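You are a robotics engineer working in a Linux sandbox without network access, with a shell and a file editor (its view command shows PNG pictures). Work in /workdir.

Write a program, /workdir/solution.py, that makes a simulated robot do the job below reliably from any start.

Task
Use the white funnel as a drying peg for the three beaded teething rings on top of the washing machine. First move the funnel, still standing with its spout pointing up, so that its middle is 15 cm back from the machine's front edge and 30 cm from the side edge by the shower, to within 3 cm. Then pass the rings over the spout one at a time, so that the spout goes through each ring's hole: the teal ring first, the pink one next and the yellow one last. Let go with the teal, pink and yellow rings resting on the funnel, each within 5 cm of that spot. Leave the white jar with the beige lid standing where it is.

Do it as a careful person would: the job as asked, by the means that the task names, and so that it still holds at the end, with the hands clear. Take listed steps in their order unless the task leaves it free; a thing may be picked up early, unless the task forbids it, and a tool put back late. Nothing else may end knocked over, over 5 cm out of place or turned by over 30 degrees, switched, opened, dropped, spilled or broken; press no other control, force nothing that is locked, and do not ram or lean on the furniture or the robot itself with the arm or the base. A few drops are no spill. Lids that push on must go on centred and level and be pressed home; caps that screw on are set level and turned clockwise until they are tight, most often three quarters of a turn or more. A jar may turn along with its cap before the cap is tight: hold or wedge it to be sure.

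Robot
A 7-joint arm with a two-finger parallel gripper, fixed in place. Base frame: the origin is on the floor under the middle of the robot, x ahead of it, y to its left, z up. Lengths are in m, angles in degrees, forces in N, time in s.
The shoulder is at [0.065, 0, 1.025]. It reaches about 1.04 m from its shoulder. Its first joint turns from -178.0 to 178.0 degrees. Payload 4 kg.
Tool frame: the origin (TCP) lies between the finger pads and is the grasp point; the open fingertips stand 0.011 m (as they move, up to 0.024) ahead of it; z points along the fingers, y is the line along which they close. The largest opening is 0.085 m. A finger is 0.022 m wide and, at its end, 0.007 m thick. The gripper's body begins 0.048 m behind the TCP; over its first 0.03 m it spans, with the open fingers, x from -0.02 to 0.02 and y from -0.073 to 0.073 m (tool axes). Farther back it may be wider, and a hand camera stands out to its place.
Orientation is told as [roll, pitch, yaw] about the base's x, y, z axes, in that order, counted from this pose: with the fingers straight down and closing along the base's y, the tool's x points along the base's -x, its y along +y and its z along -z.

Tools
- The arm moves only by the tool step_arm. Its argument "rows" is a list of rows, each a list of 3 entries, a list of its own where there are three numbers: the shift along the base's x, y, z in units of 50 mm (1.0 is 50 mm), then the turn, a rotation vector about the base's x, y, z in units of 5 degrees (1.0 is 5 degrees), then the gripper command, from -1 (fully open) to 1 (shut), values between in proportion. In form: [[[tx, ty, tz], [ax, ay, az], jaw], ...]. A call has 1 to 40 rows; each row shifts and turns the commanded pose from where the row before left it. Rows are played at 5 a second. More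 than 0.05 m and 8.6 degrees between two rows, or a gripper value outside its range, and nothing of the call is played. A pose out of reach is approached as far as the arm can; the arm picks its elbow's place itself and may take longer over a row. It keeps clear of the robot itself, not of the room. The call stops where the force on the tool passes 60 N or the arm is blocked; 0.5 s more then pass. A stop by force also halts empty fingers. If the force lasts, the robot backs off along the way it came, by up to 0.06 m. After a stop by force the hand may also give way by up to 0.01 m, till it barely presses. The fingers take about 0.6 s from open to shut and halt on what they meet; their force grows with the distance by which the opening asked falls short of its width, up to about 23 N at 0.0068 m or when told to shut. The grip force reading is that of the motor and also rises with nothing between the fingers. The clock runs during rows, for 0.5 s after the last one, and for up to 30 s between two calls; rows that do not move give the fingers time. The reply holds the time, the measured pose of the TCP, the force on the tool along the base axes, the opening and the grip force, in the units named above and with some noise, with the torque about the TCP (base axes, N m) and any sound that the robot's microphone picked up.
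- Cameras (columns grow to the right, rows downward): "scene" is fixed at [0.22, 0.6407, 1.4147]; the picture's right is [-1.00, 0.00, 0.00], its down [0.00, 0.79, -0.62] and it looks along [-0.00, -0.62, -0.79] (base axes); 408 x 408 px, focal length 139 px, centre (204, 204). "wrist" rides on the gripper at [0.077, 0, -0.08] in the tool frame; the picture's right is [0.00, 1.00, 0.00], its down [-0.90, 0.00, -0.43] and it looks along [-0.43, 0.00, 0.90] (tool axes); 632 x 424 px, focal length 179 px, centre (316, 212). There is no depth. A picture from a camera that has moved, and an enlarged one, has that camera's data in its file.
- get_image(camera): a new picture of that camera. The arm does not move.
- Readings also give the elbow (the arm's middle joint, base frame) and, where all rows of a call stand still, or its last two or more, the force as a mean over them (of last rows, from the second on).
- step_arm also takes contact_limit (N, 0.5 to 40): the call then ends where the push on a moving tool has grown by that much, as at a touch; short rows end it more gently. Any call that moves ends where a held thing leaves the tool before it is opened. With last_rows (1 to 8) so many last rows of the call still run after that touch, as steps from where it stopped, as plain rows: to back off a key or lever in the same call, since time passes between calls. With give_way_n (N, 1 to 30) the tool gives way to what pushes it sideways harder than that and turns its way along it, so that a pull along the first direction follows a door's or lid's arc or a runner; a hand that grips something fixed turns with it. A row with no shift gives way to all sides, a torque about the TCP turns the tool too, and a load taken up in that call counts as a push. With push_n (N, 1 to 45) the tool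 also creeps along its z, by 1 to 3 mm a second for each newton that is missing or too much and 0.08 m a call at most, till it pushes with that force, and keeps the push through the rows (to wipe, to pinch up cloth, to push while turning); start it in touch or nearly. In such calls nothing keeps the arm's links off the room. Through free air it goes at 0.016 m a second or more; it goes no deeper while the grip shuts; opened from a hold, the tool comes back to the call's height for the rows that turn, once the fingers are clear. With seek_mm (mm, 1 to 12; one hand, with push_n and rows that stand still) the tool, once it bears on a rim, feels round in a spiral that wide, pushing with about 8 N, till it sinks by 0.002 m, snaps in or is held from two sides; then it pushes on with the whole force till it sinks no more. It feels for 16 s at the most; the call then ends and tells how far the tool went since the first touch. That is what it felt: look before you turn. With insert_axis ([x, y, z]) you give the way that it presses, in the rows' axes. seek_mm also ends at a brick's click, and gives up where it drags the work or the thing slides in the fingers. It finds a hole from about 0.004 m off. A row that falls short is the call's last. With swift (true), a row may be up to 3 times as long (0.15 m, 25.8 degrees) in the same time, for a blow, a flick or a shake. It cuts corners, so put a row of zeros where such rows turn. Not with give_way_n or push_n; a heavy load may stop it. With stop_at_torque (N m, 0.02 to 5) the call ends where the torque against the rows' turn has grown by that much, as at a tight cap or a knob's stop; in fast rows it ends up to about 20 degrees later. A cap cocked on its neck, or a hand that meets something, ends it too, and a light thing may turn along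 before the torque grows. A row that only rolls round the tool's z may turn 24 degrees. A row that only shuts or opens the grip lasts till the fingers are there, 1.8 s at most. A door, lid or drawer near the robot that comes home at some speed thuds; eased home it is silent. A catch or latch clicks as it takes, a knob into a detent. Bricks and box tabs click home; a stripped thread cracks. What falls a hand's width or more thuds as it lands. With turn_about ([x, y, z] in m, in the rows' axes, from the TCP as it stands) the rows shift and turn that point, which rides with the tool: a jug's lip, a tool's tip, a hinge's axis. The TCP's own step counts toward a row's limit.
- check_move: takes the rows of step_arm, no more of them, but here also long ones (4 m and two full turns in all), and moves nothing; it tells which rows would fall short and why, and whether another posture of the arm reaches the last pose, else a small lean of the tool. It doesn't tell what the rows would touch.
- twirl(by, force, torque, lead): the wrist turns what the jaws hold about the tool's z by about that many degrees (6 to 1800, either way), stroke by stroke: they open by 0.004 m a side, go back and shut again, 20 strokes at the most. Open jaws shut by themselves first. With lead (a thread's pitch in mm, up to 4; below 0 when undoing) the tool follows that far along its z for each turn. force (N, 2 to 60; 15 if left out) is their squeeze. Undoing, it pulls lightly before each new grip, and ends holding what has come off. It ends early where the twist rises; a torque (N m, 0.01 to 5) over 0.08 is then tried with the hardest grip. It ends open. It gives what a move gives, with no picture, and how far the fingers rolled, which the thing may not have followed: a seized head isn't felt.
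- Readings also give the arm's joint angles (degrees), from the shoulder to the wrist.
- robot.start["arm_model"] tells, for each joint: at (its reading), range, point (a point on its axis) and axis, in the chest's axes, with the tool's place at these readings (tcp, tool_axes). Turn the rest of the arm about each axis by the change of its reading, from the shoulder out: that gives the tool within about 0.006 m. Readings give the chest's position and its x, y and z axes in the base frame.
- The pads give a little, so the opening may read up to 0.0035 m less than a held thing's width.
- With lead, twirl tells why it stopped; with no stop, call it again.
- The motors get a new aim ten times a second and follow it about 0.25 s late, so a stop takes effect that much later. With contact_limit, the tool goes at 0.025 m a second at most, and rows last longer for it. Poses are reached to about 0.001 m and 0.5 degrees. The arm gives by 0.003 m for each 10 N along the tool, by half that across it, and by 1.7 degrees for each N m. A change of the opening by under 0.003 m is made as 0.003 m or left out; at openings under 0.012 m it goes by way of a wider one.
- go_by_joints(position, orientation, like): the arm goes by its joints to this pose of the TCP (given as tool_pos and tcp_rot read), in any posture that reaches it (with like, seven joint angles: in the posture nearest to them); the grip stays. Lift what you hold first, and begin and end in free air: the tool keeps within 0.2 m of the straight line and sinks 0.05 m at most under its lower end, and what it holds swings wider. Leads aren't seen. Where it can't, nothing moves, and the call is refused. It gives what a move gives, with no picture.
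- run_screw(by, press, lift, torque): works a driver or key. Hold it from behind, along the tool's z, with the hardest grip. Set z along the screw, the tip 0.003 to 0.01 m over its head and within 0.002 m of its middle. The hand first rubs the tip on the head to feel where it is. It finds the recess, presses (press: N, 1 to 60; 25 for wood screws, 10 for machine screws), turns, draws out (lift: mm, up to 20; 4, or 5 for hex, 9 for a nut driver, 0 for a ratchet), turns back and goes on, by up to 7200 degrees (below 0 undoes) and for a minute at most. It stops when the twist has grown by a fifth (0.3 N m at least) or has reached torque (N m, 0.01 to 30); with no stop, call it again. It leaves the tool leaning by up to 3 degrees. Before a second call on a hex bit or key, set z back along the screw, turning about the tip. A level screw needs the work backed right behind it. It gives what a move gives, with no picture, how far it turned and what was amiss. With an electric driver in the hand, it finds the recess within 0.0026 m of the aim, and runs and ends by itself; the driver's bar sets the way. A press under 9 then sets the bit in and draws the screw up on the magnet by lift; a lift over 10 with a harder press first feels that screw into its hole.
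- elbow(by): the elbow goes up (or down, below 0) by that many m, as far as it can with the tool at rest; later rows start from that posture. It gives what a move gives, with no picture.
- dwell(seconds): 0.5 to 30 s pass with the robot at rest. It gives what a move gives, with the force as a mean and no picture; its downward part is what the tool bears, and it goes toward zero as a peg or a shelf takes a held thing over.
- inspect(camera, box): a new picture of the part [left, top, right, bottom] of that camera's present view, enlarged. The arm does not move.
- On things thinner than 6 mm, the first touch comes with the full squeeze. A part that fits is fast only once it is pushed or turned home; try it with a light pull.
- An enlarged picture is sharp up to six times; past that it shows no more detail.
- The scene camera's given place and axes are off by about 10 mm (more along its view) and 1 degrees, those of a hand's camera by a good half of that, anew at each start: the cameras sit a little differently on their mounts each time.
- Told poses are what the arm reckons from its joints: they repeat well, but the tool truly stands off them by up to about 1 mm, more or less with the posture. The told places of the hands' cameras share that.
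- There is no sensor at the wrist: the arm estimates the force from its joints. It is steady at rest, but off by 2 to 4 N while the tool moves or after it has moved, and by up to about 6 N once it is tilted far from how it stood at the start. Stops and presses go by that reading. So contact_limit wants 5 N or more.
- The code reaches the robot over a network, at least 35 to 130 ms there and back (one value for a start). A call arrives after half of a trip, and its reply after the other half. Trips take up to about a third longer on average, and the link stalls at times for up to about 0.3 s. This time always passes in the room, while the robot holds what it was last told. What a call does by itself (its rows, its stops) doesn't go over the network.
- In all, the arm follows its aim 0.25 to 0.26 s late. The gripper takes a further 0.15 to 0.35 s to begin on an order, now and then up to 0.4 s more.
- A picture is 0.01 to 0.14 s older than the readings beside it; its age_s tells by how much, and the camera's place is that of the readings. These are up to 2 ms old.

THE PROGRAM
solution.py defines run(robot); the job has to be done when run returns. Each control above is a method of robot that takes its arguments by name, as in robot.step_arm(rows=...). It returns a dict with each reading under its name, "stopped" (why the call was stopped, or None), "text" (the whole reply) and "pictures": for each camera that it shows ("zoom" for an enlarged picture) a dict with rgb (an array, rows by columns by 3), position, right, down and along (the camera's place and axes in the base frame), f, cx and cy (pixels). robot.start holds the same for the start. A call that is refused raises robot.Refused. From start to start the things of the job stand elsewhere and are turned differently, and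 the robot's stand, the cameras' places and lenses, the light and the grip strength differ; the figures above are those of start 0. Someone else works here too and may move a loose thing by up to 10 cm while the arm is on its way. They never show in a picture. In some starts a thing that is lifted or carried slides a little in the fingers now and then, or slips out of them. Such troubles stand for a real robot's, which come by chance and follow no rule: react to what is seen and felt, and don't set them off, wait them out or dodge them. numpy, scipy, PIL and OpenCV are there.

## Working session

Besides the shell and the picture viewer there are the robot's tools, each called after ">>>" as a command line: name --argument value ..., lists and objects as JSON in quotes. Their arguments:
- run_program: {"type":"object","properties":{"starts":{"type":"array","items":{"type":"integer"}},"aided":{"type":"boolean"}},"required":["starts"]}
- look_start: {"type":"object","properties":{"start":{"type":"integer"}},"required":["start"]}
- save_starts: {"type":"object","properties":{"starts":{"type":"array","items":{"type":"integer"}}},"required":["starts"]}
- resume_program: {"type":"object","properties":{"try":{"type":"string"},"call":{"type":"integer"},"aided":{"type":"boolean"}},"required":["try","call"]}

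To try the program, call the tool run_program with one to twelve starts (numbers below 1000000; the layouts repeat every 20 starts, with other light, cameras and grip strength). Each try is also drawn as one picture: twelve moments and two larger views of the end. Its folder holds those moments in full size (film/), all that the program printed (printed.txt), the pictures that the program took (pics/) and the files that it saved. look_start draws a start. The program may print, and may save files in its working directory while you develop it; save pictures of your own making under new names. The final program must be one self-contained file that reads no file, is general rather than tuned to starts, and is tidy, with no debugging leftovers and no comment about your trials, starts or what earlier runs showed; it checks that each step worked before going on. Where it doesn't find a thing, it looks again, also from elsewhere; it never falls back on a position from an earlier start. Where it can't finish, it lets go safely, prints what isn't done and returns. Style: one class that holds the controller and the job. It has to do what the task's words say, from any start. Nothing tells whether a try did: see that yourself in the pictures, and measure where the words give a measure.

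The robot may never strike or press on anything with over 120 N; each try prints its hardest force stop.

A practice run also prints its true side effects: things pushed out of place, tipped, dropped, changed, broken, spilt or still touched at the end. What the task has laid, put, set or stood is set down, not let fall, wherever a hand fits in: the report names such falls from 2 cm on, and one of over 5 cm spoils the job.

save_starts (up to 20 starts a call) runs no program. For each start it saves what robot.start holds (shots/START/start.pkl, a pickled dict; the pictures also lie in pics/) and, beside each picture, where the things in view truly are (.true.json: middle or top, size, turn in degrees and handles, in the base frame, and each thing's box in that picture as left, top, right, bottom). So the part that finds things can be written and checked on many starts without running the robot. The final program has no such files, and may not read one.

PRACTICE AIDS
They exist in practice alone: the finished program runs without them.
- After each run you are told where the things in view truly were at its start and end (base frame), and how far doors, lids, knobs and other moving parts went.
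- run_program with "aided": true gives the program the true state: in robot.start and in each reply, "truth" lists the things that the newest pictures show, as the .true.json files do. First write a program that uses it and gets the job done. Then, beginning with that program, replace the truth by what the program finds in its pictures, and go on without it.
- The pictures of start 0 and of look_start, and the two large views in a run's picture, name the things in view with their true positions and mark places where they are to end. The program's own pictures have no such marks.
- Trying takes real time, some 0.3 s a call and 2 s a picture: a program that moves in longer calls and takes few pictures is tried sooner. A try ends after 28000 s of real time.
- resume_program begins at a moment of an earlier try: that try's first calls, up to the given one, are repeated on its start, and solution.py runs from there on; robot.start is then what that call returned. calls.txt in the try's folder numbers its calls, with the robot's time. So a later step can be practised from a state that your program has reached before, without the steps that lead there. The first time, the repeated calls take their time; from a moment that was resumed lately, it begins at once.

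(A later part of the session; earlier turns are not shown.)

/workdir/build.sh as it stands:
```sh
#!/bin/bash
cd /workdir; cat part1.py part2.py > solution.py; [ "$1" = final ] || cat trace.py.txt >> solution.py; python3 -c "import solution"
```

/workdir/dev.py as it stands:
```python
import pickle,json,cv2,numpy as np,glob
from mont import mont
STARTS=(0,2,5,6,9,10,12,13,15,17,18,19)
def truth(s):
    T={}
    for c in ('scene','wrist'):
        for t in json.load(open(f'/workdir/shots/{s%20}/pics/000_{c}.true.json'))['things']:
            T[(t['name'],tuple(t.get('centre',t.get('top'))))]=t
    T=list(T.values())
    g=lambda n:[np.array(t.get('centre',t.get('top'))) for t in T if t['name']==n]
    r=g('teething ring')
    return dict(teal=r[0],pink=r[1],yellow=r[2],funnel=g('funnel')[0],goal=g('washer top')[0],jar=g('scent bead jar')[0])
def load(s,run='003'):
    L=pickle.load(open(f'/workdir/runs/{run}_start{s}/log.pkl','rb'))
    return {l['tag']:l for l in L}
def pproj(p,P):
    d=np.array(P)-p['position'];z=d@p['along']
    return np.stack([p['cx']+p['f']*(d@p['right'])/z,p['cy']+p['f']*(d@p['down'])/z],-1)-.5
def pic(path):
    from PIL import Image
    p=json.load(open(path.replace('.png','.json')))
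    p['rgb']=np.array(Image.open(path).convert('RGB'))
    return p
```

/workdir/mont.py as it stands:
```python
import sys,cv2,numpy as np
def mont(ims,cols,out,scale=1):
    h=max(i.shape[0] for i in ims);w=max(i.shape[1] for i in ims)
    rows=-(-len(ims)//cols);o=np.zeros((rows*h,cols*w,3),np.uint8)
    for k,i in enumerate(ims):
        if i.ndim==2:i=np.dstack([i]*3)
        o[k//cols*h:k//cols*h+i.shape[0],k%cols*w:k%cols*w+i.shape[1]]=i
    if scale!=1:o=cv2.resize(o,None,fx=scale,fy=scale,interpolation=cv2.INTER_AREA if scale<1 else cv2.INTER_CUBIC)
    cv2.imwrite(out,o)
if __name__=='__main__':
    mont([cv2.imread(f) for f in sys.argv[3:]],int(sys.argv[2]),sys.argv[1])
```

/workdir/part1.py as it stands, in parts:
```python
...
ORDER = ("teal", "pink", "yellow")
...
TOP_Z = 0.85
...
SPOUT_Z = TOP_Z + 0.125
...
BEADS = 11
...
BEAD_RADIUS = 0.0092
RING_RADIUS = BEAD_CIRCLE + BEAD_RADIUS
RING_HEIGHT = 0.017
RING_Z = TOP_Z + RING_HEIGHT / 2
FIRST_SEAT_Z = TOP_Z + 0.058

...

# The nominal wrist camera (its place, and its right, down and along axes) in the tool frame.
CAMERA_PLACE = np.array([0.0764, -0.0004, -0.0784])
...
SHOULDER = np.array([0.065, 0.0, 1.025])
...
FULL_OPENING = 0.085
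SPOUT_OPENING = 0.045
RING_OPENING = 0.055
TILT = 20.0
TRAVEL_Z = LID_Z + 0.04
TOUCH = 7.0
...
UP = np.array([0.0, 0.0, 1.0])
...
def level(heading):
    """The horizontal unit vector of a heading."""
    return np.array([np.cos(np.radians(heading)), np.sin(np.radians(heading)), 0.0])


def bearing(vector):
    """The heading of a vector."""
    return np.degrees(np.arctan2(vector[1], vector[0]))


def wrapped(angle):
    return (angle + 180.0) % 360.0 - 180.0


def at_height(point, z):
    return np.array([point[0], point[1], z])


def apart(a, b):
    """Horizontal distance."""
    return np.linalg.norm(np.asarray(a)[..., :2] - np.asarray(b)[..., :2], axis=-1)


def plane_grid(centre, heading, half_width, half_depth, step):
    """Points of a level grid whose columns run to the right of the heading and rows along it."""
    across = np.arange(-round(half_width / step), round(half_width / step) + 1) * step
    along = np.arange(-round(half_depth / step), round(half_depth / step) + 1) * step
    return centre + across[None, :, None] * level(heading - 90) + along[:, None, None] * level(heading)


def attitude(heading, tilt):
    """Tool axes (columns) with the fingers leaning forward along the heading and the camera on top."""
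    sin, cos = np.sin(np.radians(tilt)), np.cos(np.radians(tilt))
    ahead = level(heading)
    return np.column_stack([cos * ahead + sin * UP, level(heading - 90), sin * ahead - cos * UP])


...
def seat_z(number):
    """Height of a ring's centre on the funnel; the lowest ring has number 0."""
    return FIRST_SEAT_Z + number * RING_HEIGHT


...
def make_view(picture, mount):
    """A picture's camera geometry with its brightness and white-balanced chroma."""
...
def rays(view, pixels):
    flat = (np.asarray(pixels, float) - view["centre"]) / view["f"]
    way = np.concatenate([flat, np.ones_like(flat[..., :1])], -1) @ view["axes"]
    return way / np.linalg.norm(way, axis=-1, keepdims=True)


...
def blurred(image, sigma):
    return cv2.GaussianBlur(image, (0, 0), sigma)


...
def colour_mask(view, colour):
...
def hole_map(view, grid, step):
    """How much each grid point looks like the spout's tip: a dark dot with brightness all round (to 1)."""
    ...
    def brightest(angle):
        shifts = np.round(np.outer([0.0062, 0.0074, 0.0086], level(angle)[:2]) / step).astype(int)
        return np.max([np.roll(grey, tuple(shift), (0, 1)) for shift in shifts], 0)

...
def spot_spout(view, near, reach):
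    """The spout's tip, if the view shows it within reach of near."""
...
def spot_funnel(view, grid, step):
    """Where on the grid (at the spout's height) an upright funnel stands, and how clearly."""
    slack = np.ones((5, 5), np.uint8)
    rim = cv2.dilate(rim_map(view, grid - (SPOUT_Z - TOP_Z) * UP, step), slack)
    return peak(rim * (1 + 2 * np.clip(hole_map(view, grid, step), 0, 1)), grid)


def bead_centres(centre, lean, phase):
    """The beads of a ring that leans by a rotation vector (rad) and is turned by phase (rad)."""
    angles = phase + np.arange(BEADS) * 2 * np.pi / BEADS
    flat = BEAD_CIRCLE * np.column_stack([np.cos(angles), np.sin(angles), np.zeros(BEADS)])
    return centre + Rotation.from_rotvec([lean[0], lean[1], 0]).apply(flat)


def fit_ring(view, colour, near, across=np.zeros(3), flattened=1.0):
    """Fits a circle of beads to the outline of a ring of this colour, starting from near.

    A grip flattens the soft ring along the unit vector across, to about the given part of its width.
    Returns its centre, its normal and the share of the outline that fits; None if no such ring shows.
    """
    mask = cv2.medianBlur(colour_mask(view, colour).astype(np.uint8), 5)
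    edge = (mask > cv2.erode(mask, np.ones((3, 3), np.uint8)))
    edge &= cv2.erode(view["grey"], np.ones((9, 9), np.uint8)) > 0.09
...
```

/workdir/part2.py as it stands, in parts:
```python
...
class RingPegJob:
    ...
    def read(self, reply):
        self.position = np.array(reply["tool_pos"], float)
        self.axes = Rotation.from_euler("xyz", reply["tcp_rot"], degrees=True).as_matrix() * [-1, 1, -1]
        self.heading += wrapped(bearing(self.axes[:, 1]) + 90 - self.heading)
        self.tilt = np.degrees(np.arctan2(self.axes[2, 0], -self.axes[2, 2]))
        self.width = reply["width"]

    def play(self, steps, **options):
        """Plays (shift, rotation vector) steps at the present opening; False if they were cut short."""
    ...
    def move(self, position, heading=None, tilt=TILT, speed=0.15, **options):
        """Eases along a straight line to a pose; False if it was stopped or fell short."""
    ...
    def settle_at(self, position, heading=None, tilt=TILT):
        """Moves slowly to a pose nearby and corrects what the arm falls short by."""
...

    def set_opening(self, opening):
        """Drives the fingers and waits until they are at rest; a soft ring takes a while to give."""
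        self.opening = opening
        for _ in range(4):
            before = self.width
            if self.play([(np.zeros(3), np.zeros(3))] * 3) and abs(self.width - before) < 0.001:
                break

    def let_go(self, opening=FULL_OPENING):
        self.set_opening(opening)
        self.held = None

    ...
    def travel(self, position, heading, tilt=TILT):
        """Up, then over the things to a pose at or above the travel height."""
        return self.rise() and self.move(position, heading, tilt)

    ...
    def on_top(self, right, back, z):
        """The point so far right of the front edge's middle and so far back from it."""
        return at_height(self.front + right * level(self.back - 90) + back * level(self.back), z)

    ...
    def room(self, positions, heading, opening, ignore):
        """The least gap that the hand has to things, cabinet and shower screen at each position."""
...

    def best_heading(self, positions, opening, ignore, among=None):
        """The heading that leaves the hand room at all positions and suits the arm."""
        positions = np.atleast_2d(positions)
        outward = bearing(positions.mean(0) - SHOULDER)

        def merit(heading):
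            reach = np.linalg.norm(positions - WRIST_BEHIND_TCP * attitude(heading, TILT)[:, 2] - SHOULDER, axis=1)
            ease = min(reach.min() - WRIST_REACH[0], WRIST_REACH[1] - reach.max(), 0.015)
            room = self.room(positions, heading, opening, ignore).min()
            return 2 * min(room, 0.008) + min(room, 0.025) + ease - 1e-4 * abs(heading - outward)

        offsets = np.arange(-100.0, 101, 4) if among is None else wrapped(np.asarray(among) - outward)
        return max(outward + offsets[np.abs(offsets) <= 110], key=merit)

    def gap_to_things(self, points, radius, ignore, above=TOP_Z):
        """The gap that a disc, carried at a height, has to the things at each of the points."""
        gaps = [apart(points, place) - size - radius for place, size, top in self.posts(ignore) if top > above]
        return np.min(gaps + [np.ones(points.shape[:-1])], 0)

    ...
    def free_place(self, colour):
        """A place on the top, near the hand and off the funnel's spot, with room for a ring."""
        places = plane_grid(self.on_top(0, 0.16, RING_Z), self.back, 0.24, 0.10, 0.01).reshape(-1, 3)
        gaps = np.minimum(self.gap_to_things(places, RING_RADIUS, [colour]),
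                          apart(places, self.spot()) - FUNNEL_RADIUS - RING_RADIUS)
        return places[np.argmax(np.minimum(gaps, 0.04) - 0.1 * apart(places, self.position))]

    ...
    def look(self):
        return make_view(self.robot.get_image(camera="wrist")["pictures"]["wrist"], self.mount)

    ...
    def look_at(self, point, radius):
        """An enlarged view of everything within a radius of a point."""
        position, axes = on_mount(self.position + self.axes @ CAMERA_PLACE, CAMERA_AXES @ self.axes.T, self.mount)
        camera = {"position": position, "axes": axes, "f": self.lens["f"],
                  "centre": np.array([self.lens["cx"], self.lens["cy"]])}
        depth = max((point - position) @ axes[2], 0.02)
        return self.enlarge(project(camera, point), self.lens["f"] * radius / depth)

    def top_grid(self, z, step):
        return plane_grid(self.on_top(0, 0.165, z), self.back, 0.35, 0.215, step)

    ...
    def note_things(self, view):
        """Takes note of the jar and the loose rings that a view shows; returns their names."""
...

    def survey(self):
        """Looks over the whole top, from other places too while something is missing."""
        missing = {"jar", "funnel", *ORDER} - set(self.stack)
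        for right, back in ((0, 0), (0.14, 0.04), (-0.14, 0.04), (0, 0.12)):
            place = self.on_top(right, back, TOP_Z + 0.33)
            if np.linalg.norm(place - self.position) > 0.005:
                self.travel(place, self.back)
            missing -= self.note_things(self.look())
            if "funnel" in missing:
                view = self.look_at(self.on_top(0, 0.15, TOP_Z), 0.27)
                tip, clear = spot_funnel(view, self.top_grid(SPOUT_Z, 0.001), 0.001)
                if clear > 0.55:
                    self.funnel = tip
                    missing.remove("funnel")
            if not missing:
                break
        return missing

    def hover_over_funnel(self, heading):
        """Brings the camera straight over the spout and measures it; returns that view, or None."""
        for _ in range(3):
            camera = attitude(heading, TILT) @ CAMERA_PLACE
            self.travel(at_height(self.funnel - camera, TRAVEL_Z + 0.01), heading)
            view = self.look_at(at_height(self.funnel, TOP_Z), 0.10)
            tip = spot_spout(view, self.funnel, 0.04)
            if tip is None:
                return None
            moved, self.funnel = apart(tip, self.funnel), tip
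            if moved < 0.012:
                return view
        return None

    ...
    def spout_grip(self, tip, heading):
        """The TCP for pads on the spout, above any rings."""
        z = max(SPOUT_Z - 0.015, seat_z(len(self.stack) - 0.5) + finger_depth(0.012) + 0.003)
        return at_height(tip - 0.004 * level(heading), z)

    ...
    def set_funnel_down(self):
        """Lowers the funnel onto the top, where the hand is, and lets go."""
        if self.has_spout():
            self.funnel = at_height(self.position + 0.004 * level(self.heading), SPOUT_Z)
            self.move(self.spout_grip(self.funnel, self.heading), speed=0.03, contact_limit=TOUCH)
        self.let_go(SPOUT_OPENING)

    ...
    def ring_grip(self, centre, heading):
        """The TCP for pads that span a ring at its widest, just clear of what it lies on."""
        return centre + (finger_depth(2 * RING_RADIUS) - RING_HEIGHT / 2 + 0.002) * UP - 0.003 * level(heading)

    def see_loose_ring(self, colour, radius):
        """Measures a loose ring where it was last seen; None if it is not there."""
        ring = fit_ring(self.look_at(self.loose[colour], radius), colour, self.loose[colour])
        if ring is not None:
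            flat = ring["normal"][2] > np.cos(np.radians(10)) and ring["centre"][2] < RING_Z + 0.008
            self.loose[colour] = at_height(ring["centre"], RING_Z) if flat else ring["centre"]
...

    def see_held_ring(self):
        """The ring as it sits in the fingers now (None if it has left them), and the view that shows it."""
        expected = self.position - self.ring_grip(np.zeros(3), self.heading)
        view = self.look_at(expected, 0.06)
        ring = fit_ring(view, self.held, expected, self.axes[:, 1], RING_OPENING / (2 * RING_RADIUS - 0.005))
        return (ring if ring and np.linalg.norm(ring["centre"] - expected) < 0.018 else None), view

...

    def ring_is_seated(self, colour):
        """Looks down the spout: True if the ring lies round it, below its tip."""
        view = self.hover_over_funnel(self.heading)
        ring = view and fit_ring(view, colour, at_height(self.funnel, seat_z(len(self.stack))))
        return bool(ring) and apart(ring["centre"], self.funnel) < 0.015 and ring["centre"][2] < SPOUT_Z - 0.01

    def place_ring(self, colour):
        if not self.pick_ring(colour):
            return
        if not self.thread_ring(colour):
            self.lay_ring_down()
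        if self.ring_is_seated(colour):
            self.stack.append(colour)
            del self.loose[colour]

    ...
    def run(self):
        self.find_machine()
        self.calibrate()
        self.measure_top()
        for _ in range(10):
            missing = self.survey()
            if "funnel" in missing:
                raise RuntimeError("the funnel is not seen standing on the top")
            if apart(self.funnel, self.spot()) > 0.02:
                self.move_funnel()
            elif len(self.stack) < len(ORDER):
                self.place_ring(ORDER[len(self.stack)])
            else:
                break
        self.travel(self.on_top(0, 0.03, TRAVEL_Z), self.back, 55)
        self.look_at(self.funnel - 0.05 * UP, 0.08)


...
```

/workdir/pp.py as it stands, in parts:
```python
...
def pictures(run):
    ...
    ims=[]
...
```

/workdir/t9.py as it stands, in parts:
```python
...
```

View /workdir/v/a.png

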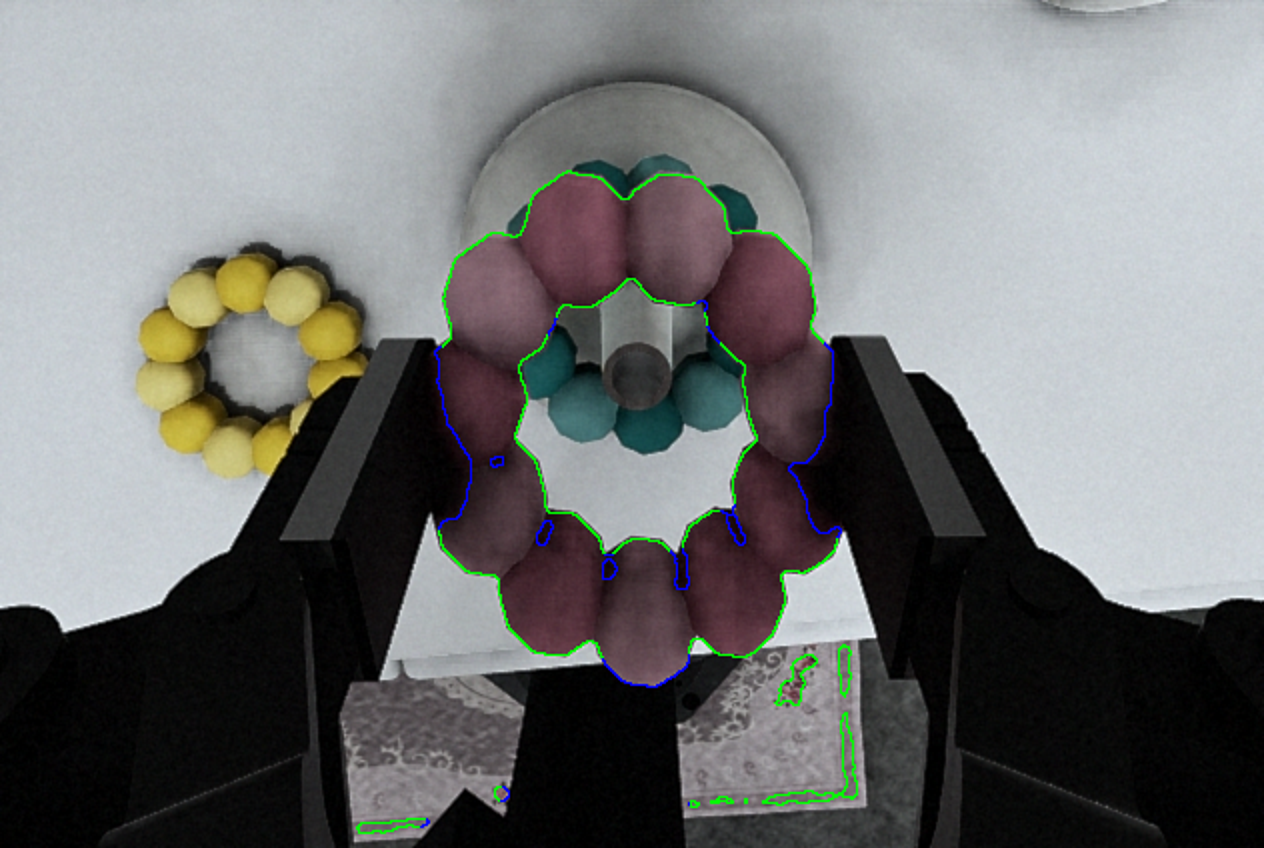

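```bash
cd /workdir && export OMP_NUM_THREADS=1 OPENBLAS_NUM_THREADS=1 && python3 - <<'EOF'
s=open('part1.py').read()
a=s.index('def fit_ring(')
s=s[:a]+'''def ring_outline(view, colour, near):
    """Rays through the outline of the bead-sized patches of a colour round a point, about 1 mm apart."""
    per_mm = view["f"] / np.linalg.norm(near - view["position"]) / 1000
    bead = cv2.getStructuringElement(cv2.MORPH_ELLIPSE, (2 * int(3 * per_mm) + 1,) * 2)
    mask = cv2.morphologyEx(cv2.medianBlur(colour_mask(view, colour).astype(np.uint8), 5), cv2.MORPH_OPEN, bead)
    edge = mask > cv2.erode(mask, np.ones((3, 3), np.uint8))
    edge &= cv2.erode(view["grey"], np.ones((9, 9), np.uint8)) > 0.09
    outline = rays(view, np.argwhere(edge)[:, ::-1])
    outline = outline[np.linalg.norm(np.cross(outline, near - view["position"]), axis=1) < RING_RADIUS + 0.02]
    return outline[np.random.default_rng(0).random(len(outline)) < 0.8 / per_mm]


def fit_ring(view, colour, near, across=np.zeros(3), flattened=1.0):
    """Fits a circle of beads to the outline of a ring of this colour, starting from near.

    A grip flattens the soft ring along the unit vector across, to about the given part of its width.
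    Returns the ring's centre and normal, or None if too little of such a ring shows.
    """
    outline, guess = ring_outline(view, colour, near), near - view["position"]
    if len(outline) < LEAST_OUTLINE:
        return None

    def rounding(x):
        return np.eye(3) + (1 / x[7] - 1) * np.outer(across, across)

    def misfit(x):
        way, beads = outline @ rounding(x), bead_centres(x[:3] @ rounding(x), x[3:5], x[5])
        nearest = ((beads ** 2).sum(1) - (way @ beads.T) ** 2 / (way ** 2).sum(1)[:, None]).min(1)
        return 1000 * (np.sqrt(np.maximum(nearest, 0)) - x[6])

    def solve(x, tolerance):
        return least_squares(
            lambda x: np.r_[misfit(x), 2 * x[3:5], 3000 * (x[6] - BEAD_RADIUS), 10 * (x[7] - flattened)],
            x, loss="cauchy", f_scale=tolerance, x_scale=[1e-3] * 3 + [0.05] * 3 + [1e-3, 0.03], max_nfev=25)

    fits = []
    for lean in ((0, 0), (0.5, 0), (-0.5, 0), (0, 0.5), (0, -0.5)):
        for phase in np.arange(3) * 2 * np.pi / BEADS / 3:
            fits.append(solve(solve(np.r_[guess, lean, phase, BEAD_RADIUS, flattened], 3.0).x, 0.5))
        best = min(fits, key=lambda fit: fit.cost).x
        fitting = np.abs(misfit(best)) < 0.8
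        if fitting.mean() > 0.85:
            break
    if fitting.sum() < LEAST_OUTLINE or np.linalg.norm(best[:3] - guess) > 0.05:
        return None
    normal = Rotation.from_rotvec([*best[3:5], 0]).apply(UP) @ rounding(best)
    return {"centre": view["position"] + best[:3], "normal": normal / np.linalg.norm(normal) * np.sign(normal[2]),
            "n": (int(fitting.sum()), len(fitting)), "s": best[7]}
'''
s=s.replace("FIRST_SEAT_Z = TOP_Z + 0.058","FIRST_SEAT_Z = TOP_Z + 0.068")
s=s.replace("# The nominal wrist camera","# A ring counts as seen when this many points of its outline, about 1 mm apart, fit its shape.\nLEAST_OUTLINE = 100\n\n# The nominal wrist camera")
s=s.replace("[0.0062, 0.0074, 0.0086]","[0.0053, 0.0064, 0.0075, 0.0086]")
open('part1.py','w').write(s)
EOF
cat > t10.py <<'EOF'
from dev import *
from part1 import *
from pp import pictures
import time
P=pictures('008');mount=np.array([0.001, 0.0002, 0.0057, -0.0033, -0.0005, -0.0076])
Z=np.zeros(3)
for c,col,near,ac in ((30,'teal',[.292,.496,.8585],Z),(33,'teal',[.292,.496,.8585],Z),(40,'teal',[.292,.496,.882],[.8421,-.5393,0]),(44,'teal',[.498,.36,.998],[.6366,-.7712,0]),(46,'teal',[.497,.359,.918],[.6366,-.7712,0]),(51,'teal',[.496,.359,.918],Z),(68,'pink',[.4717,.5585,.8844],[.9789,.2045,0]),(100,'pink',[.496,.36,.998],[.6397,-.7687,0]),(106,'pink',[.497,.361,.935],Z),(106,'teal',[.497,.359,.918],Z),(129,'yellow',[.498,.36,.999],[.6397,-.7687,0]),(129,'pink',[.498,.36,.999],[.6397,-.7687,0]),(109,'yellow',[.39,.433,.8585],Z)):
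    v=make_view(pic(P[c]),mount);t=time.time()
    r=fit_ring(v,col,np.array(near),np.array(ac),1 if ac is Z else .8)
    print(c,col,r and (np.round(r['centre']-near,4),np.round(r['normal'],2),r['n'],round(r['s'],2)),round(time.time()-t,2))
for c in (10,13,15,44,46,51,100,106,129,139):
    v=make_view(pic(P[c]),mount);t=np.array([.508,.291,SPOUT_Z] if c<20 else [.4965,.359,SPOUT_Z])
    g=plane_grid(t,0,.05,.05,.0004);h=blurred(hole_map(v,g,.0004),1.5);d=apart(g,t)
    r=spot_spout(v,t,.012);print(c,r is not None and np.round(r-t,4),h[d<.003].max().round(2),h[(d>.008)&(d<.04)].max().round(2))
EOF
python3 t10.py; python3 t9.py 2>&1 | tail -3
```

```text
30 teal (array([0.0005, 0.0005, 0.0033]), array([ 0.  , -0.01,  1.  ]), (300, 300), np.float64(1.0)) 0.04
33 teal (array([0.0002, 0.0001, 0.0028]), array([-0.  , -0.01,  1.  ]), (267, 268), np.float64(1.0)) 0.03
40 teal (array([-0.0002,  0.0009,  0.0039]), array([-0.06, -0.01,  1.  ]), (192, 200), np.float64(0.83)) 0.05
44 teal (array([0.    , 0.0011, 0.0033]), array([-0.06,  0.02,  1.  ]), (186, 205), np.float64(0.84)) 0.05
46 teal None 0.06
51 teal (array([ 0.0007, -0.0002,  0.0036]), array([-0.  , -0.03,  1.  ]), (292, 292), np.float64(1.0)) 0.04
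68 pink None 0.1
100 pink (array([0.0007, 0.0001, 0.0027]), array([-0.07,  0.06,  1.  ]), (259, 271), np.float64(0.84)) 0.04
106 pink (array([ 0.0009, -0.0006,  0.0047]), array([ 0.01, -0.  ,  1.  ]), (262, 262), np.float64(1.0)) 0.04
106 teal None 0.0
129 yellow (array([0.0004, 0.    , 0.0016]), array([-0.01,  0.01,  1.  ]), (258, 261), np.float64(0.87)) 0.04
129 pink None 0.01
109 yellow (array([ 0.0015,  0.0012, -0.0013]), array([ 0.01, -0.01,  1.  ]), (261, 364), np.float64(1.0)) 0.31
10 [-0.0002  0.0006  0.    ] 0.72 0.03
13 [-0.0001  0.0008  0.    ] 0.66 0.04
15 [-0.0003  0.0003  0.    ] 0.64 0.07
44 [ 0.0003  0.001  -0.    ] 0.47 0.09
46 [-0.0002 -0.0001  0.    ] 0.49 0.16
51 [ 0.0001 -0.0001  0.    ] 0.72 0.17
100 False 0.02 0.16
106 [ 0.0001 -0.0002 -0.    ] 0.66 0.11
129 False -0.02 0.18
139 [0.     0.0005 0.    ] 0.69 0.12
    v=make_view(L['funtop_z']['pic'],m[:6]); r=spot_spout(v,t+[.004,.003,0],.04); o=f"{s} {r and (np.round(r[0]-t,4),round(r[1],2))}"
                                                                                           ^^^^^^^^^^^^^^^^^^^^^^^^^^^^^^^^^^^^^^^^
ValueError: The truth value of an array with more than one element is ambiguous. Use a.any() or a.all()
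```

```bash
cd /workdir && export OMP_NUM_THREADS=1 OPENBLAS_NUM_THREADS=1 && python3 - <<'EOF'
s=open('part1.py').read()
s=s.replace("RING_OPENING = 0.055","RING_OPENING = 0.056")
open('part1.py','w').write(s)
s=open('part2.py').read()
s=s.replace('''        self.width = reply["width"]
''','''        self.width, self.squeeze = reply["width"], reply["grasp_force"]
''')
a=s.index('    def set_opening(');b=s.index('    def let_go(')
s=s[:a]+'''    def set_opening(self, opening, calm_readings=1):
        """Drives the fingers and waits until they are at rest; False if they do not come to rest."""
        self.opening, calm = opening, 0
        for _ in range(10):
            before = self.width
            calm = calm + 1 if self.play([(np.zeros(3), np.zeros(3))] * 3) and abs(self.width - before) < 0.001 else 0
            if calm == calm_readings:
                return True
        return False

'''+s[b:]

s=s.replace('''    def best_heading(self, positions, opening, ignore, among=None):
        """The heading that leaves the hand room at all positions and suits the arm."""
        positions = np.atleast_2d(positions)
        outward = bearing(positions.mean(0) - SHOULDER)
''','''    def best_heading(self, positions, opening, ignore, liked=None):
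        """The heading that leaves the hand room at all positions, suits the arm and is near the liked one."""
        positions = np.atleast_2d(positions)
        outward = bearing(positions.mean(0) - SHOULDER)
        liked = outward if liked is None else liked
''').replace("ease - 1e-4 * abs(heading - outward)","ease - 1e-4 * abs(heading - liked)").replace('''        offsets = np.arange(-100.0, 101, 4) if among is None else wrapped(np.asarray(among) - outward)
        return max(outward + offsets[np.abs(offsets) <= 110], key=merit)
''','''        return max(outward + np.arange(-100.0, 101, 4), key=merit)
''')

a=s.index('    def survey(');b=s.index('    def hover_over_funnel(')
s=s[:a]+'''    def note_funnel(self, middle, radius):
        """Takes note of the funnel if it stands within about a radius of a point; True if it does."""
        view = self.look_at(at_height(middle, TOP_Z), radius)
        tip, clear = spot_funnel(view, self.top_grid(SPOUT_Z, 0.001), 0.001)
        if clear > 0.55:
            self.funnel = tip
        return clear > 0.55

    def survey(self):
        """Looks over the whole top, from other places too while something is missing; returns what is."""
        missing = {"jar", "funnel", *ORDER} - set(self.stack)
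        for right, back in ((0, 0), (0.14, 0.02), (-0.14, 0.02), (0, 0.12)):
            place = self.on_top(right, back, TOP_Z + 0.33)
            if np.linalg.norm(place - self.position) > 0.01:
                self.travel(place, self.back)
            missing -= self.note_things(self.look())
            if "funnel" in missing and self.note_funnel(self.on_top(0, 0.15, TOP_Z), 0.27):
                missing.remove("funnel")
            if not missing:
                break
        return missing

'''+s[b:]
s=s.replace("tip - 0.004 * level(heading)","tip - 0.006 * level(heading)").replace("self.position + 0.004 * level(self.heading)","self.position + 0.006 * level(self.heading)")

a=s.index('    def see_held_ring(');b=s.index('    def ring_is_seated(')
s=s[:a]+'''    def has_ring(self):
        return self.squeeze > 1.2 and self.width > 0.035

    def see_held_ring(self):
        """The ring as it sits in the fingers now, or None if it is not seen there."""
        expected = self.position - self.ring_grip(np.zeros(3), self.heading)
        ring = fit_ring(self.look_at(expected, 0.06), self.held, expected, self.axes[:, 1], self.width / 0.068)
        return ring if ring and np.linalg.norm(ring["centre"] - expected) < 0.018 else None

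    def pick_ring(self, colour):
        """Grips a ring lightly across its outside and lifts it; True if it came up with the hand."""
        heading = self.best_heading(self.ring_grip(self.loose[colour], self.back), FULL_OPENING, [colour])
        self.opening = FULL_OPENING
        self.travel(at_height(self.loose[colour] - 0.02 * level(heading), TRAVEL_Z), heading)
        self.note_things(self.look())
        if self.see_loose_ring(colour, 0.07) is None:
            return False
        centre = self.loose[colour]
        heading = self.best_heading(self.ring_grip(centre, heading), FULL_OPENING, [colour])
        grip = self.ring_grip(centre, heading)
        if not (self.move(at_height(grip, TRAVEL_Z), heading) and self.move(grip + 0.03 * UP, heading, speed=0.1)
                and self.see_loose_ring(colour, 0.055) and apart(self.loose[colour], centre) < 0.008):
            return False
        grip = self.ring_grip(self.loose[colour], heading)
        if not (self.settle_at(grip + 0.018 * UP, heading)
                and self.move(grip, heading, speed=0.03, contact_limit=TOUCH)):
            return False
        if self.set_opening(RING_OPENING, calm_readings=2) and self.has_ring():
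            self.held = colour
            self.move(grip + (RING_HEIGHT + 0.01) * UP, heading, speed=0.05)
            if self.has_ring():
                return True
        self.let_go()
        return False

    def carry_to_spout(self, heading):
        """Carries the held ring low toward the funnel, then up until the camera is straight over the spout."""
        way = np.linspace(self.position, at_height(self.funnel, self.position[2]), 40)
        free = ((self.room(way, self.heading, FULL_OPENING, [self.held]) > 0.012)
                & (self.gap_to_things(way, RING_RADIUS, [self.held]) > 0.015))
        last = max(0, np.argmin(free) - 1)
        z = self.ring_grip(self.funnel + 0.025 * UP, heading)[2]
        over = at_height(self.funnel - attitude(heading, TILT) @ CAMERA_PLACE, z)
        return ((last < 2 or self.move(way[last], speed=0.08))
                and self.move(at_height(self.position, z), speed=0.1) and self.move(over, heading, speed=0.08))

    def thread_ring(self):
        """Passes the held ring over the spout and lowers it to its seat; False if it cannot go on."""
        seat = at_height(self.funnel, seat_z(len(self.stack)))
        heading = self.best_heading(self.ring_grip(seat, self.back), FULL_OPENING, ["funnel", self.held])
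        if not self.carry_to_spout(heading):
            return False
        tip = spot_spout(self.look_at(self.funnel, 0.04), self.funnel, 0.012)
        if tip is None:
            return False
        self.funnel = tip
        for _ in range(4):
            ring = self.see_held_ring()
            if ring is None:
                return False
            miss = at_height(tip - ring["centre"], 0)
            if np.linalg.norm(miss) < 0.002:
                self.move(self.position + miss - (ring["centre"][2] - seat[2] - 0.008) * UP, heading,
                          speed=0.04, contact_limit=TOUCH)
                return True
            self.settle_at(self.position + miss, heading)
        return False

    def lay_ring_down(self):
        """Takes the ring, if it is still in the fingers, down to a free place on the top."""
        if not self.has_ring():
            return
        self.note_things(self.look())
        self.note_funnel(self.funnel, 0.18)
        place = self.free_place(self.held)
        heading = self.best_heading(self.ring_grip(place, self.back), FULL_OPENING, [self.held])
        grip = self.ring_grip(place, heading) + 0.003 * UP
        if self.travel(at_height(grip, TRAVEL_Z), heading) and self.move(grip + 0.03 * UP, speed=0.1):
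            self.move(grip, speed=0.03, contact_limit=TOUCH)

'''+s[b:]
s=s.replace('''        if not self.thread_ring(colour):
            self.lay_ring_down()
''','''        if not self.thread_ring():
            self.lay_ring_down()
        self.let_go()
''')
s=s.replace("for _ in range(10):\n            missing","for _ in range(12):\n            missing")
open('part2.py','w').write(s)
EOF
./build.sh
cat > sm.py <<'EOF'
"""sm.py run : one short summary per start"""
import sys,glob,re
for d in sorted(glob.glob(f'/workdir/runs/{sys.argv[1]}*'),key=lambda d:int(d.split('start')[-1])):
    o=[]
    try: L=open(d+'/trace.txt').read().split('\n')
    except OSError: continue
    call=0
    for l in L:
        m=re.match(r'#(\d+)',l)
        if m: call=m.group(1)
        if l.startswith('fit_mount'): o.append('cal'+l.split(', ')[-1][:4])
        elif l.startswith('move_funnel'): o.append('F')
        elif l.startswith('survey') and 'set()' not in l: o.append(l[11:])
        elif l.startswith('pick_ring'): o.append(l[10]+('+' if 'True' in l else f'-#{call}'))
        elif l.startswith('thread_ring') and 'False' in l: o.append(f'T-#{call}')
        elif l.startswith('ring_is_seated'): o.append('ok' if 'True' in l else 'NO')
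        elif 'stopped' in l and not re.search(r'n=3 .*left the tool',l): o.append(f"[#{call} {l.split('stopped')[1][:45]}]")
    print(d.split('/')[-1],' '.join(o), '|', open(d+'/printed.txt').read().strip()[-200:])
EOF
```

```text
(no output)
```

>>> run_program --starts '[0,1,2,4,6,7]' --aided true

```text
start 0: the program ran to its end; ended at 147 s after 119 calls; force stops 0; side effects: none; picture: runs/010_start0/film.png
truly, at the start (base frame, m): funnel middle [0.614, 0.384, 0.912], turned -44.0 degrees; washer top top [0.5, 0.363, 0.85], turned -45.0 degrees; teething ring middle [0.317, 0.477, 0.858], turned 135.0 degrees; teething ring middle [0.416, 0.607, 0.858], turned -176.0 degrees; teething ring middle [0.382, 0.327, 0.858], turned -45.0 degrees; scent bead jar middle [0.69, 0.246, 0.917], turned -112.0 degrees; detergent drawer middle [0.302, 0.464, 0.764], slid to 0.0 (shut 0.0, open 0.17)
truly, at the end (base frame, m): funnel middle [0.496, 0.36, 0.912], turned -44.0 degrees; washer top top [0.5, 0.363, 0.85], turned -45.0 degrees; teething ring middle [0.496, 0.361, 0.918], turned 121.0 degrees; teething ring middle [0.495, 0.36, 0.935], turned 123.0 degrees; teething ring middle [0.495, 0.36, 0.952], turned -51.0 degrees; scent bead jar middle [0.69, 0.246, 0.917], turned -112.0 degrees; washer program dial middle [0.377, 0.24, 0.783], turned to 0.0 degrees (shut 0.0, open 310.0); jar lid middle [0.69, 0.246, 0.991], turned -112.0 degrees; detergent drawer middle [0.302, 0.464, 0.764], slid to 0.0 (shut 0.0, open 0.17); toilet roll middle [0.702, 0.552, 1.027], turned 53.0 degrees; toilet roll middle [0.615, 0.629, 1.027], turned -41.0 degrees; toilet roll middle [0.697, 0.55, 0.929], turned 6.0 degrees; toilet roll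 middle [0.78, 0.466, 1.027], turned 147.0 degrees; toilet roll middle [0.712, 0.542, 1.172], turned -25.0 degrees; toilet roll middle [0.778, 0.467, 0.929], turned 100.0 degrees; toilet roll middle [0.618, 0.636, 0.929], turned -88.0 degrees
truly, parts that move: detergent drawer slides from 0 (shut) to 170 (open) mm: 0 at the start, 0 to 0 on the way, 0 at the end; washer program dial turns from 0 (shut) to 310 (open) degrees: 0 at the start, 0 to 0 on the way, 0 at the end; washer door turns from 0 (shut) to 125 (open) degrees: 0 at the start, 0 to 0 on the way, 0 at the end

start 1: the program ran to its end; ended at 159 s after 129 calls; force stops 0; side effects: none; picture: runs/010_start1/film.png
truly, at the start (base frame, m): funnel middle [0.559, 0.198, 0.912], turned 141.0 degrees; washer top top [0.535, 0.327, 0.85], turned -45.0 degrees; teething ring middle [0.309, 0.388, 0.858], turned -50.0 degrees; teething ring middle [0.406, 0.559, 0.858], turned -53.0 degrees; teething ring middle [0.434, 0.385, 0.858], turned 55.0 degrees; scent bead jar middle [0.669, 0.11, 0.917], turned -36.0 degrees
truly, at the end (base frame, m): funnel middle [0.535, 0.323, 0.912], turned 139.0 degrees; teething ring middle [0.535, 0.323, 0.918], turned -86.0 degrees; teething ring middle [0.534, 0.323, 0.935], turned -86.0 degrees; teething ring middle [0.535, 0.323, 0.952], turned 95.0 degrees; scent bead jar middle [0.669, 0.11, 0.917], turned -36.0 degrees; jar lid middle [0.669, 0.11, 0.991], turned -36.0 degrees; washer program dial middle [0.412, 0.205, 0.783], turned to 0.0 degrees (shut 0.0, open 310.0); detergent drawer middle [0.337, 0.429, 0.764], slid to 0.0 (shut 0.0, open 0.17); toilet roll middle [0.737, 0.517, 1.027], turned 53.0 degrees; toilet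 roll middle [0.65, 0.594, 1.027], turned -41.0 degrees; toilet roll middle [0.732, 0.515, 0.929], turned 6.0 degrees; toilet roll middle [0.815, 0.431, 1.027], turned 147.0 degrees; toilet roll middle [0.748, 0.506, 1.172], turned -25.0 degrees; toilet roll middle [0.814, 0.432, 0.929], turned 100.0 degrees; toilet roll middle [0.654, 0.6, 0.929], turned -88.0 degrees; toilet roll middle [0.644, 0.6, 1.172], turned -72.0 degrees
truly, parts that move: washer program dial turns from 0 (shut) to 310 (open) degrees: 0 at the start, 0 to 0 on the way, 0 at the end; detergent drawer slides from 0 (shut) to 170 (open) mm: 0 at the start, 0 to 0 on the way, 0 at the end; washer door turns from 0 (shut) to 125 (open) degrees: 0 at the start, 0 to 0 on the way, 0 at the end

start 2: the program ran to its end; ended at 173 s after 139 calls; force stops 0; side effects: none; picture: runs/010_start2/film.png
truly, at the start (base frame, m): funnel middle [0.621, 0.137, 0.912], turned -142.0 degrees; washer top top [0.465, 0.327, 0.85], turned -45.0 degrees; teething ring middle [0.242, 0.423, 0.858], turned 59.0 degrees; teething ring middle [0.332, 0.543, 0.858], turned -113.0 degrees; teething ring middle [0.334, 0.371, 0.858], turned 70.0 degrees; scent bead jar middle [0.709, 0.228, 0.917], turned -50.0 degrees; washer program dial middle [0.342, 0.205, 0.783], turned to 0.0 degrees (shut 0.0, open 310.0); detergent drawer middle [0.267, 0.429, 0.764], slid to 0.0 (shut 0.0, open 0.17)
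truly, at the end (base frame, m): funnel middle [0.463, 0.323, 0.912], turned -142.0 degrees; washer top top [0.465, 0.327, 0.85], turned -45.0 degrees; teething ring middle [0.463, 0.323, 0.918], turned -7.0 degrees; teething ring middle [0.464, 0.324, 0.935], turned -141.0 degrees; teething ring middle [0.464, 0.323, 0.952], turned 49.0 degrees; scent bead jar middle [0.709, 0.228, 0.917], turned -50.0 degrees; washer program dial middle [0.342, 0.205, 0.783], turned to 0.0 degrees (shut 0.0, open 310.0); jar lid middle [0.709, 0.228, 0.991], turned -50.0 degrees; detergent drawer middle [0.267, 0.429, 0.764], slid to 0.0 (shut 0.0, open 0.17); toilet roll middle [0.667, 0.517, 1.027], turned 53.0 degrees; toilet roll middle [0.58, 0.594, 1.027], turned -41.0 degrees; toilet roll middle [0.662, 0.515, 0.929], turned 6.0 degrees; toilet roll middle [0.744, 0.431, 1.027], turned 147.0 degrees; toilet roll middle [0.677, 0.506, 1.172], turned -25.0 degrees; toilet roll middle [0.743, 0.432, 0.929], turned 100.0 degrees; toilet roll middle [0.583, 0.6, 0.929], turned -88.0 degrees
truly, parts that move: washer program dial turns from 0 (shut) to 310 (open) degrees: 0 at the start, 0 to 0 on the way, 0 at the end; detergent drawer slides from 0 (shut) to 170 (open) mm: 0 at the start, 0 to 0 on the way, 0 at the end; washer door turns from 0 (shut) to 125 (open) degrees: 0 at the start, 0 to 0 on the way, 0 at the end

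start 4: the program ran to its end; ended at 141 s after 113 calls; force stops 0; side effects: none; picture: runs/010_start4/film.png
truly, at the start (base frame, m): funnel middle [0.424, 0.246, 0.912], turned 140.0 degrees; washer top top [0.429, 0.363, 0.85], turned -45.0 degrees; teething ring middle [0.236, 0.532, 0.858], turned 35.0 degrees; teething ring middle [0.426, 0.56, 0.858], turned -95.0 degrees; teething ring middle [0.304, 0.389, 0.858], turned -135.0 degrees; scent bead jar middle [0.616, 0.318, 0.917], turned -12.0 degrees; jar lid middle [0.616, 0.318, 0.991], turned -12.0 degrees; toilet roll middle [0.642, 0.542, 1.172], turned -25.0 degrees; washer program dial middle [0.306, 0.24, 0.783], turned to 0.0 degrees (shut 0.0, open 310.0); toilet roll middle [0.538, 0.636, 1.172], turned -72.0 degrees; toilet roll middle [0.631, 0.552, 1.027], turned 53.0 degrees; toilet roll middle [0.709, 0.466, 1.027], turned 147.0 degrees
truly, at the end (base frame, m): funnel middle [0.425, 0.359, 0.912], turned 140.0 degrees; teething ring middle [0.425, 0.359, 0.918], turned 5.0 degrees; teething ring middle [0.424, 0.358, 0.935], turned -147.0 degrees; teething ring middle [0.424, 0.359, 0.952], turned -134.0 degrees; scent bead jar middle [0.616, 0.318, 0.917], turned -12.0 degrees; washer program dial middle [0.306, 0.24, 0.783], turned to 0.0 degrees (shut 0.0, open 310.0); jar lid middle [0.616, 0.318, 0.991], turned -12.0 degrees; detergent drawer middle [0.231, 0.464, 0.764], slid to 0.0 (shut 0.0, open 0.17); toilet roll middle [0.631, 0.552, 1.027], turned 53.0 degrees; toilet roll middle [0.544, 0.629, 1.027], turned -41.0 degrees; toilet roll middle [0.626, 0.55, 0.929], turned 6.0 degrees; toilet roll middle [0.709, 0.466, 1.027], turned 147.0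 degrees; toilet roll middle [0.642, 0.542, 1.172], turned -25.0 degrees; toilet roll middle [0.708, 0.467, 0.929], turned 100.0 degrees; toilet roll middle [0.548, 0.636, 0.929], turned -88.0 degrees; toilet roll middle [0.538, 0.636, 1.172], turned -72.0 degrees
truly, parts that move: washer program dial turns from 0 (shut) to 310 (open) degrees: 0 at the start, 0 to 0 on the way, 0 at the end; detergent drawer slides from 0 (shut) to 170 (open) mm: 0 at the start, 0 to 0 on the way, 0 at the end

start 6: the program ran to its end; ended at 220 s after 166 calls; force stops 0; side effects: none; picture: runs/010_start6/film.png
truly, at the start (base frame, m): funnel middle [0.416, 0.179, 0.912], turned 141.0 degrees; washer top top [0.394, 0.327, 0.85], turned -45.0 degrees; teething ring middle [0.206, 0.467, 0.858], turned -47.0 degrees; teething ring middle [0.35, 0.559, 0.858], turned -2.0 degrees; teething ring middle [0.264, 0.372, 0.858], turned -93.0 degrees; scent bead jar middle [0.6, 0.264, 0.917], turned 102.0 degrees; jar lid middle [0.6, 0.264, 0.991], turned 102.0 degrees; washer program dial middle [0.271, 0.205, 0.783], turned to 0.0 degrees (shut 0.0, open 310.0); toilet roll middle [0.758, 0.348, 1.027], turned -119.0 degrees; toilet roll middle [0.674, 0.431, 1.027], turned 147.0 degrees
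truly, at the end (base frame, m): funnel middle [0.391, 0.324, 0.912], turned 142.0 degrees; teething ring middle [0.391, 0.324, 0.918], turned -84.0 degrees; teething ring middle [0.391, 0.324, 0.935], turned -60.0 degrees; teething ring middle [0.391, 0.323, 0.952], turned -112.0 degrees; scent bead jar middle [0.6, 0.264, 0.917], turned 102.0 degrees; washer program dial middle [0.271, 0.205, 0.783], turned to 0.0 degrees (shut 0.0, open 310.0); jar lid middle [0.6, 0.264, 0.991], turned 102.0 degrees; toilet roll middle [0.596, 0.517, 1.027], turned 53.0 degrees; toilet roll middle [0.509, 0.594, 1.027], turned -41.0 degrees; toilet roll middle [0.591, 0.515, 0.929], turned 6.0 degrees; toilet roll middle [0.674, 0.431, 1.027], turned 147.0 degrees; toilet roll middle [0.503, 0.6, 1.172], turned -72.0 degrees; toilet roll middle [0.672, 0.432, 0.929], turned 100.0 degrees; toilet roll middle [0.512, 0.6, 0.929], turned -88.0 degrees
truly, parts that move: washer program dial turns from 0 (shut) to 310 (open) degrees: 0 at the start, 0 to 0 on the way, 0 at the end; detergent drawer slides from 0 (shut) to 170 (open) mm: 0 at the start, 0 to 0 on the way, 0 at the end

start 7: the program ran to its end; ended at 147 s after 118 calls; force stops 0; side effects: none; picture: runs/010_start7/film.png
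truly, at the start (base frame, m): funnel middle [0.651, 0.183, 0.912], turned -141.0 degrees; washer top top [0.5, 0.363, 0.85], turned -45.0 degrees; teething ring middle [0.271, 0.493, 0.858], turned 129.0 degrees; teething ring middle [0.406, 0.498, 0.858], turned -78.0 degrees; teething ring middle [0.338, 0.373, 0.858], turned 157.0 degrees; scent bead jar middle [0.714, 0.324, 0.917], turned -38.0 degrees; washer program dial middle [0.377, 0.24, 0.783], turned to 0.0 degrees (shut 0.0, open 310.0); jar lid middle [0.714, 0.324, 0.991], turned -38.0 degrees; toilet roll middle [0.712, 0.542, 1.172], turned -25.0 degrees; toilet roll middle [0.609, 0.636, 1.172], turned -72.0 degrees; detergent drawer middle [0.302, 0.464, 0.764], slid to 0.0 (shut 0.0, open 0.17)
truly, at the end (base frame, m): funnel middle [0.497, 0.36, 0.912], turned -140.0 degrees; teething ring middle [0.497, 0.36, 0.918], turned 115.0 degrees; teething ring middle [0.497, 0.361, 0.935], turned -87.0 degrees; teething ring middle [0.496, 0.36, 0.952], turned 147.0 degrees; scent bead jar middle [0.714, 0.324, 0.917], turned -38.0 degrees; washer program dial middle [0.377, 0.24, 0.783], turned to 0.0 degrees (shut 0.0, open 310.0); jar lid middle [0.714, 0.324, 0.991], turned -38.0 degrees; toilet roll middle [0.702, 0.552, 1.027], turned 53.0 degrees; toilet roll middle [0.615, 0.629, 1.027], turned -41.0 degrees; toilet roll middle [0.697, 0.55, 0.929], turned 6.0 degrees; toilet roll middle [0.78, 0.466, 1.027], turned 147.0 degrees; toilet roll middle [0.712, 0.542, 1.172], turned -25.0 degrees; toilet roll middle [0.778, 0.467, 0.929], turned 100.0 degrees; toilet roll middle [0.618, 0.636, 0.929], turned -88.0 degrees; toilet roll middle [0.609, 0.636, 1.172], turned -72.0 degrees
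truly, parts that move: washer program dial turns from 0 (shut) to 310 (open) degrees: 0 at the start, 0 to 0 on the way, 0 at the end; detergent drawer slides from 0 (shut) to 170 (open) mm: 0 at the start, 0 to 0 on the way, 0 at the end; washer door turns from 0 (shut) to 125 (open) degrees: 0 at the start, 0 to 0 on the way, 0 at the end
```

```bash
cd /workdir && python3 sm.py 010
```

```text
010_start0 cal0.97 F t+ ok p+ ok y+ ok | 
010_start1 cal1) F F t+ ok p+ ok y+ ok | 
010_start2 cal1) F  {'jar'} t-#39 t+ ok p+ ok y+ ok | 
010_start4 cal0.98 F t+ ok p+ ok y+ ok | 
010_start6 cal1) F t+ T-#55 NO t+ ok p+ ok y+ ok | 
010_start7 cal0.99 F t+ ok p+ ok y+ ok | 
```

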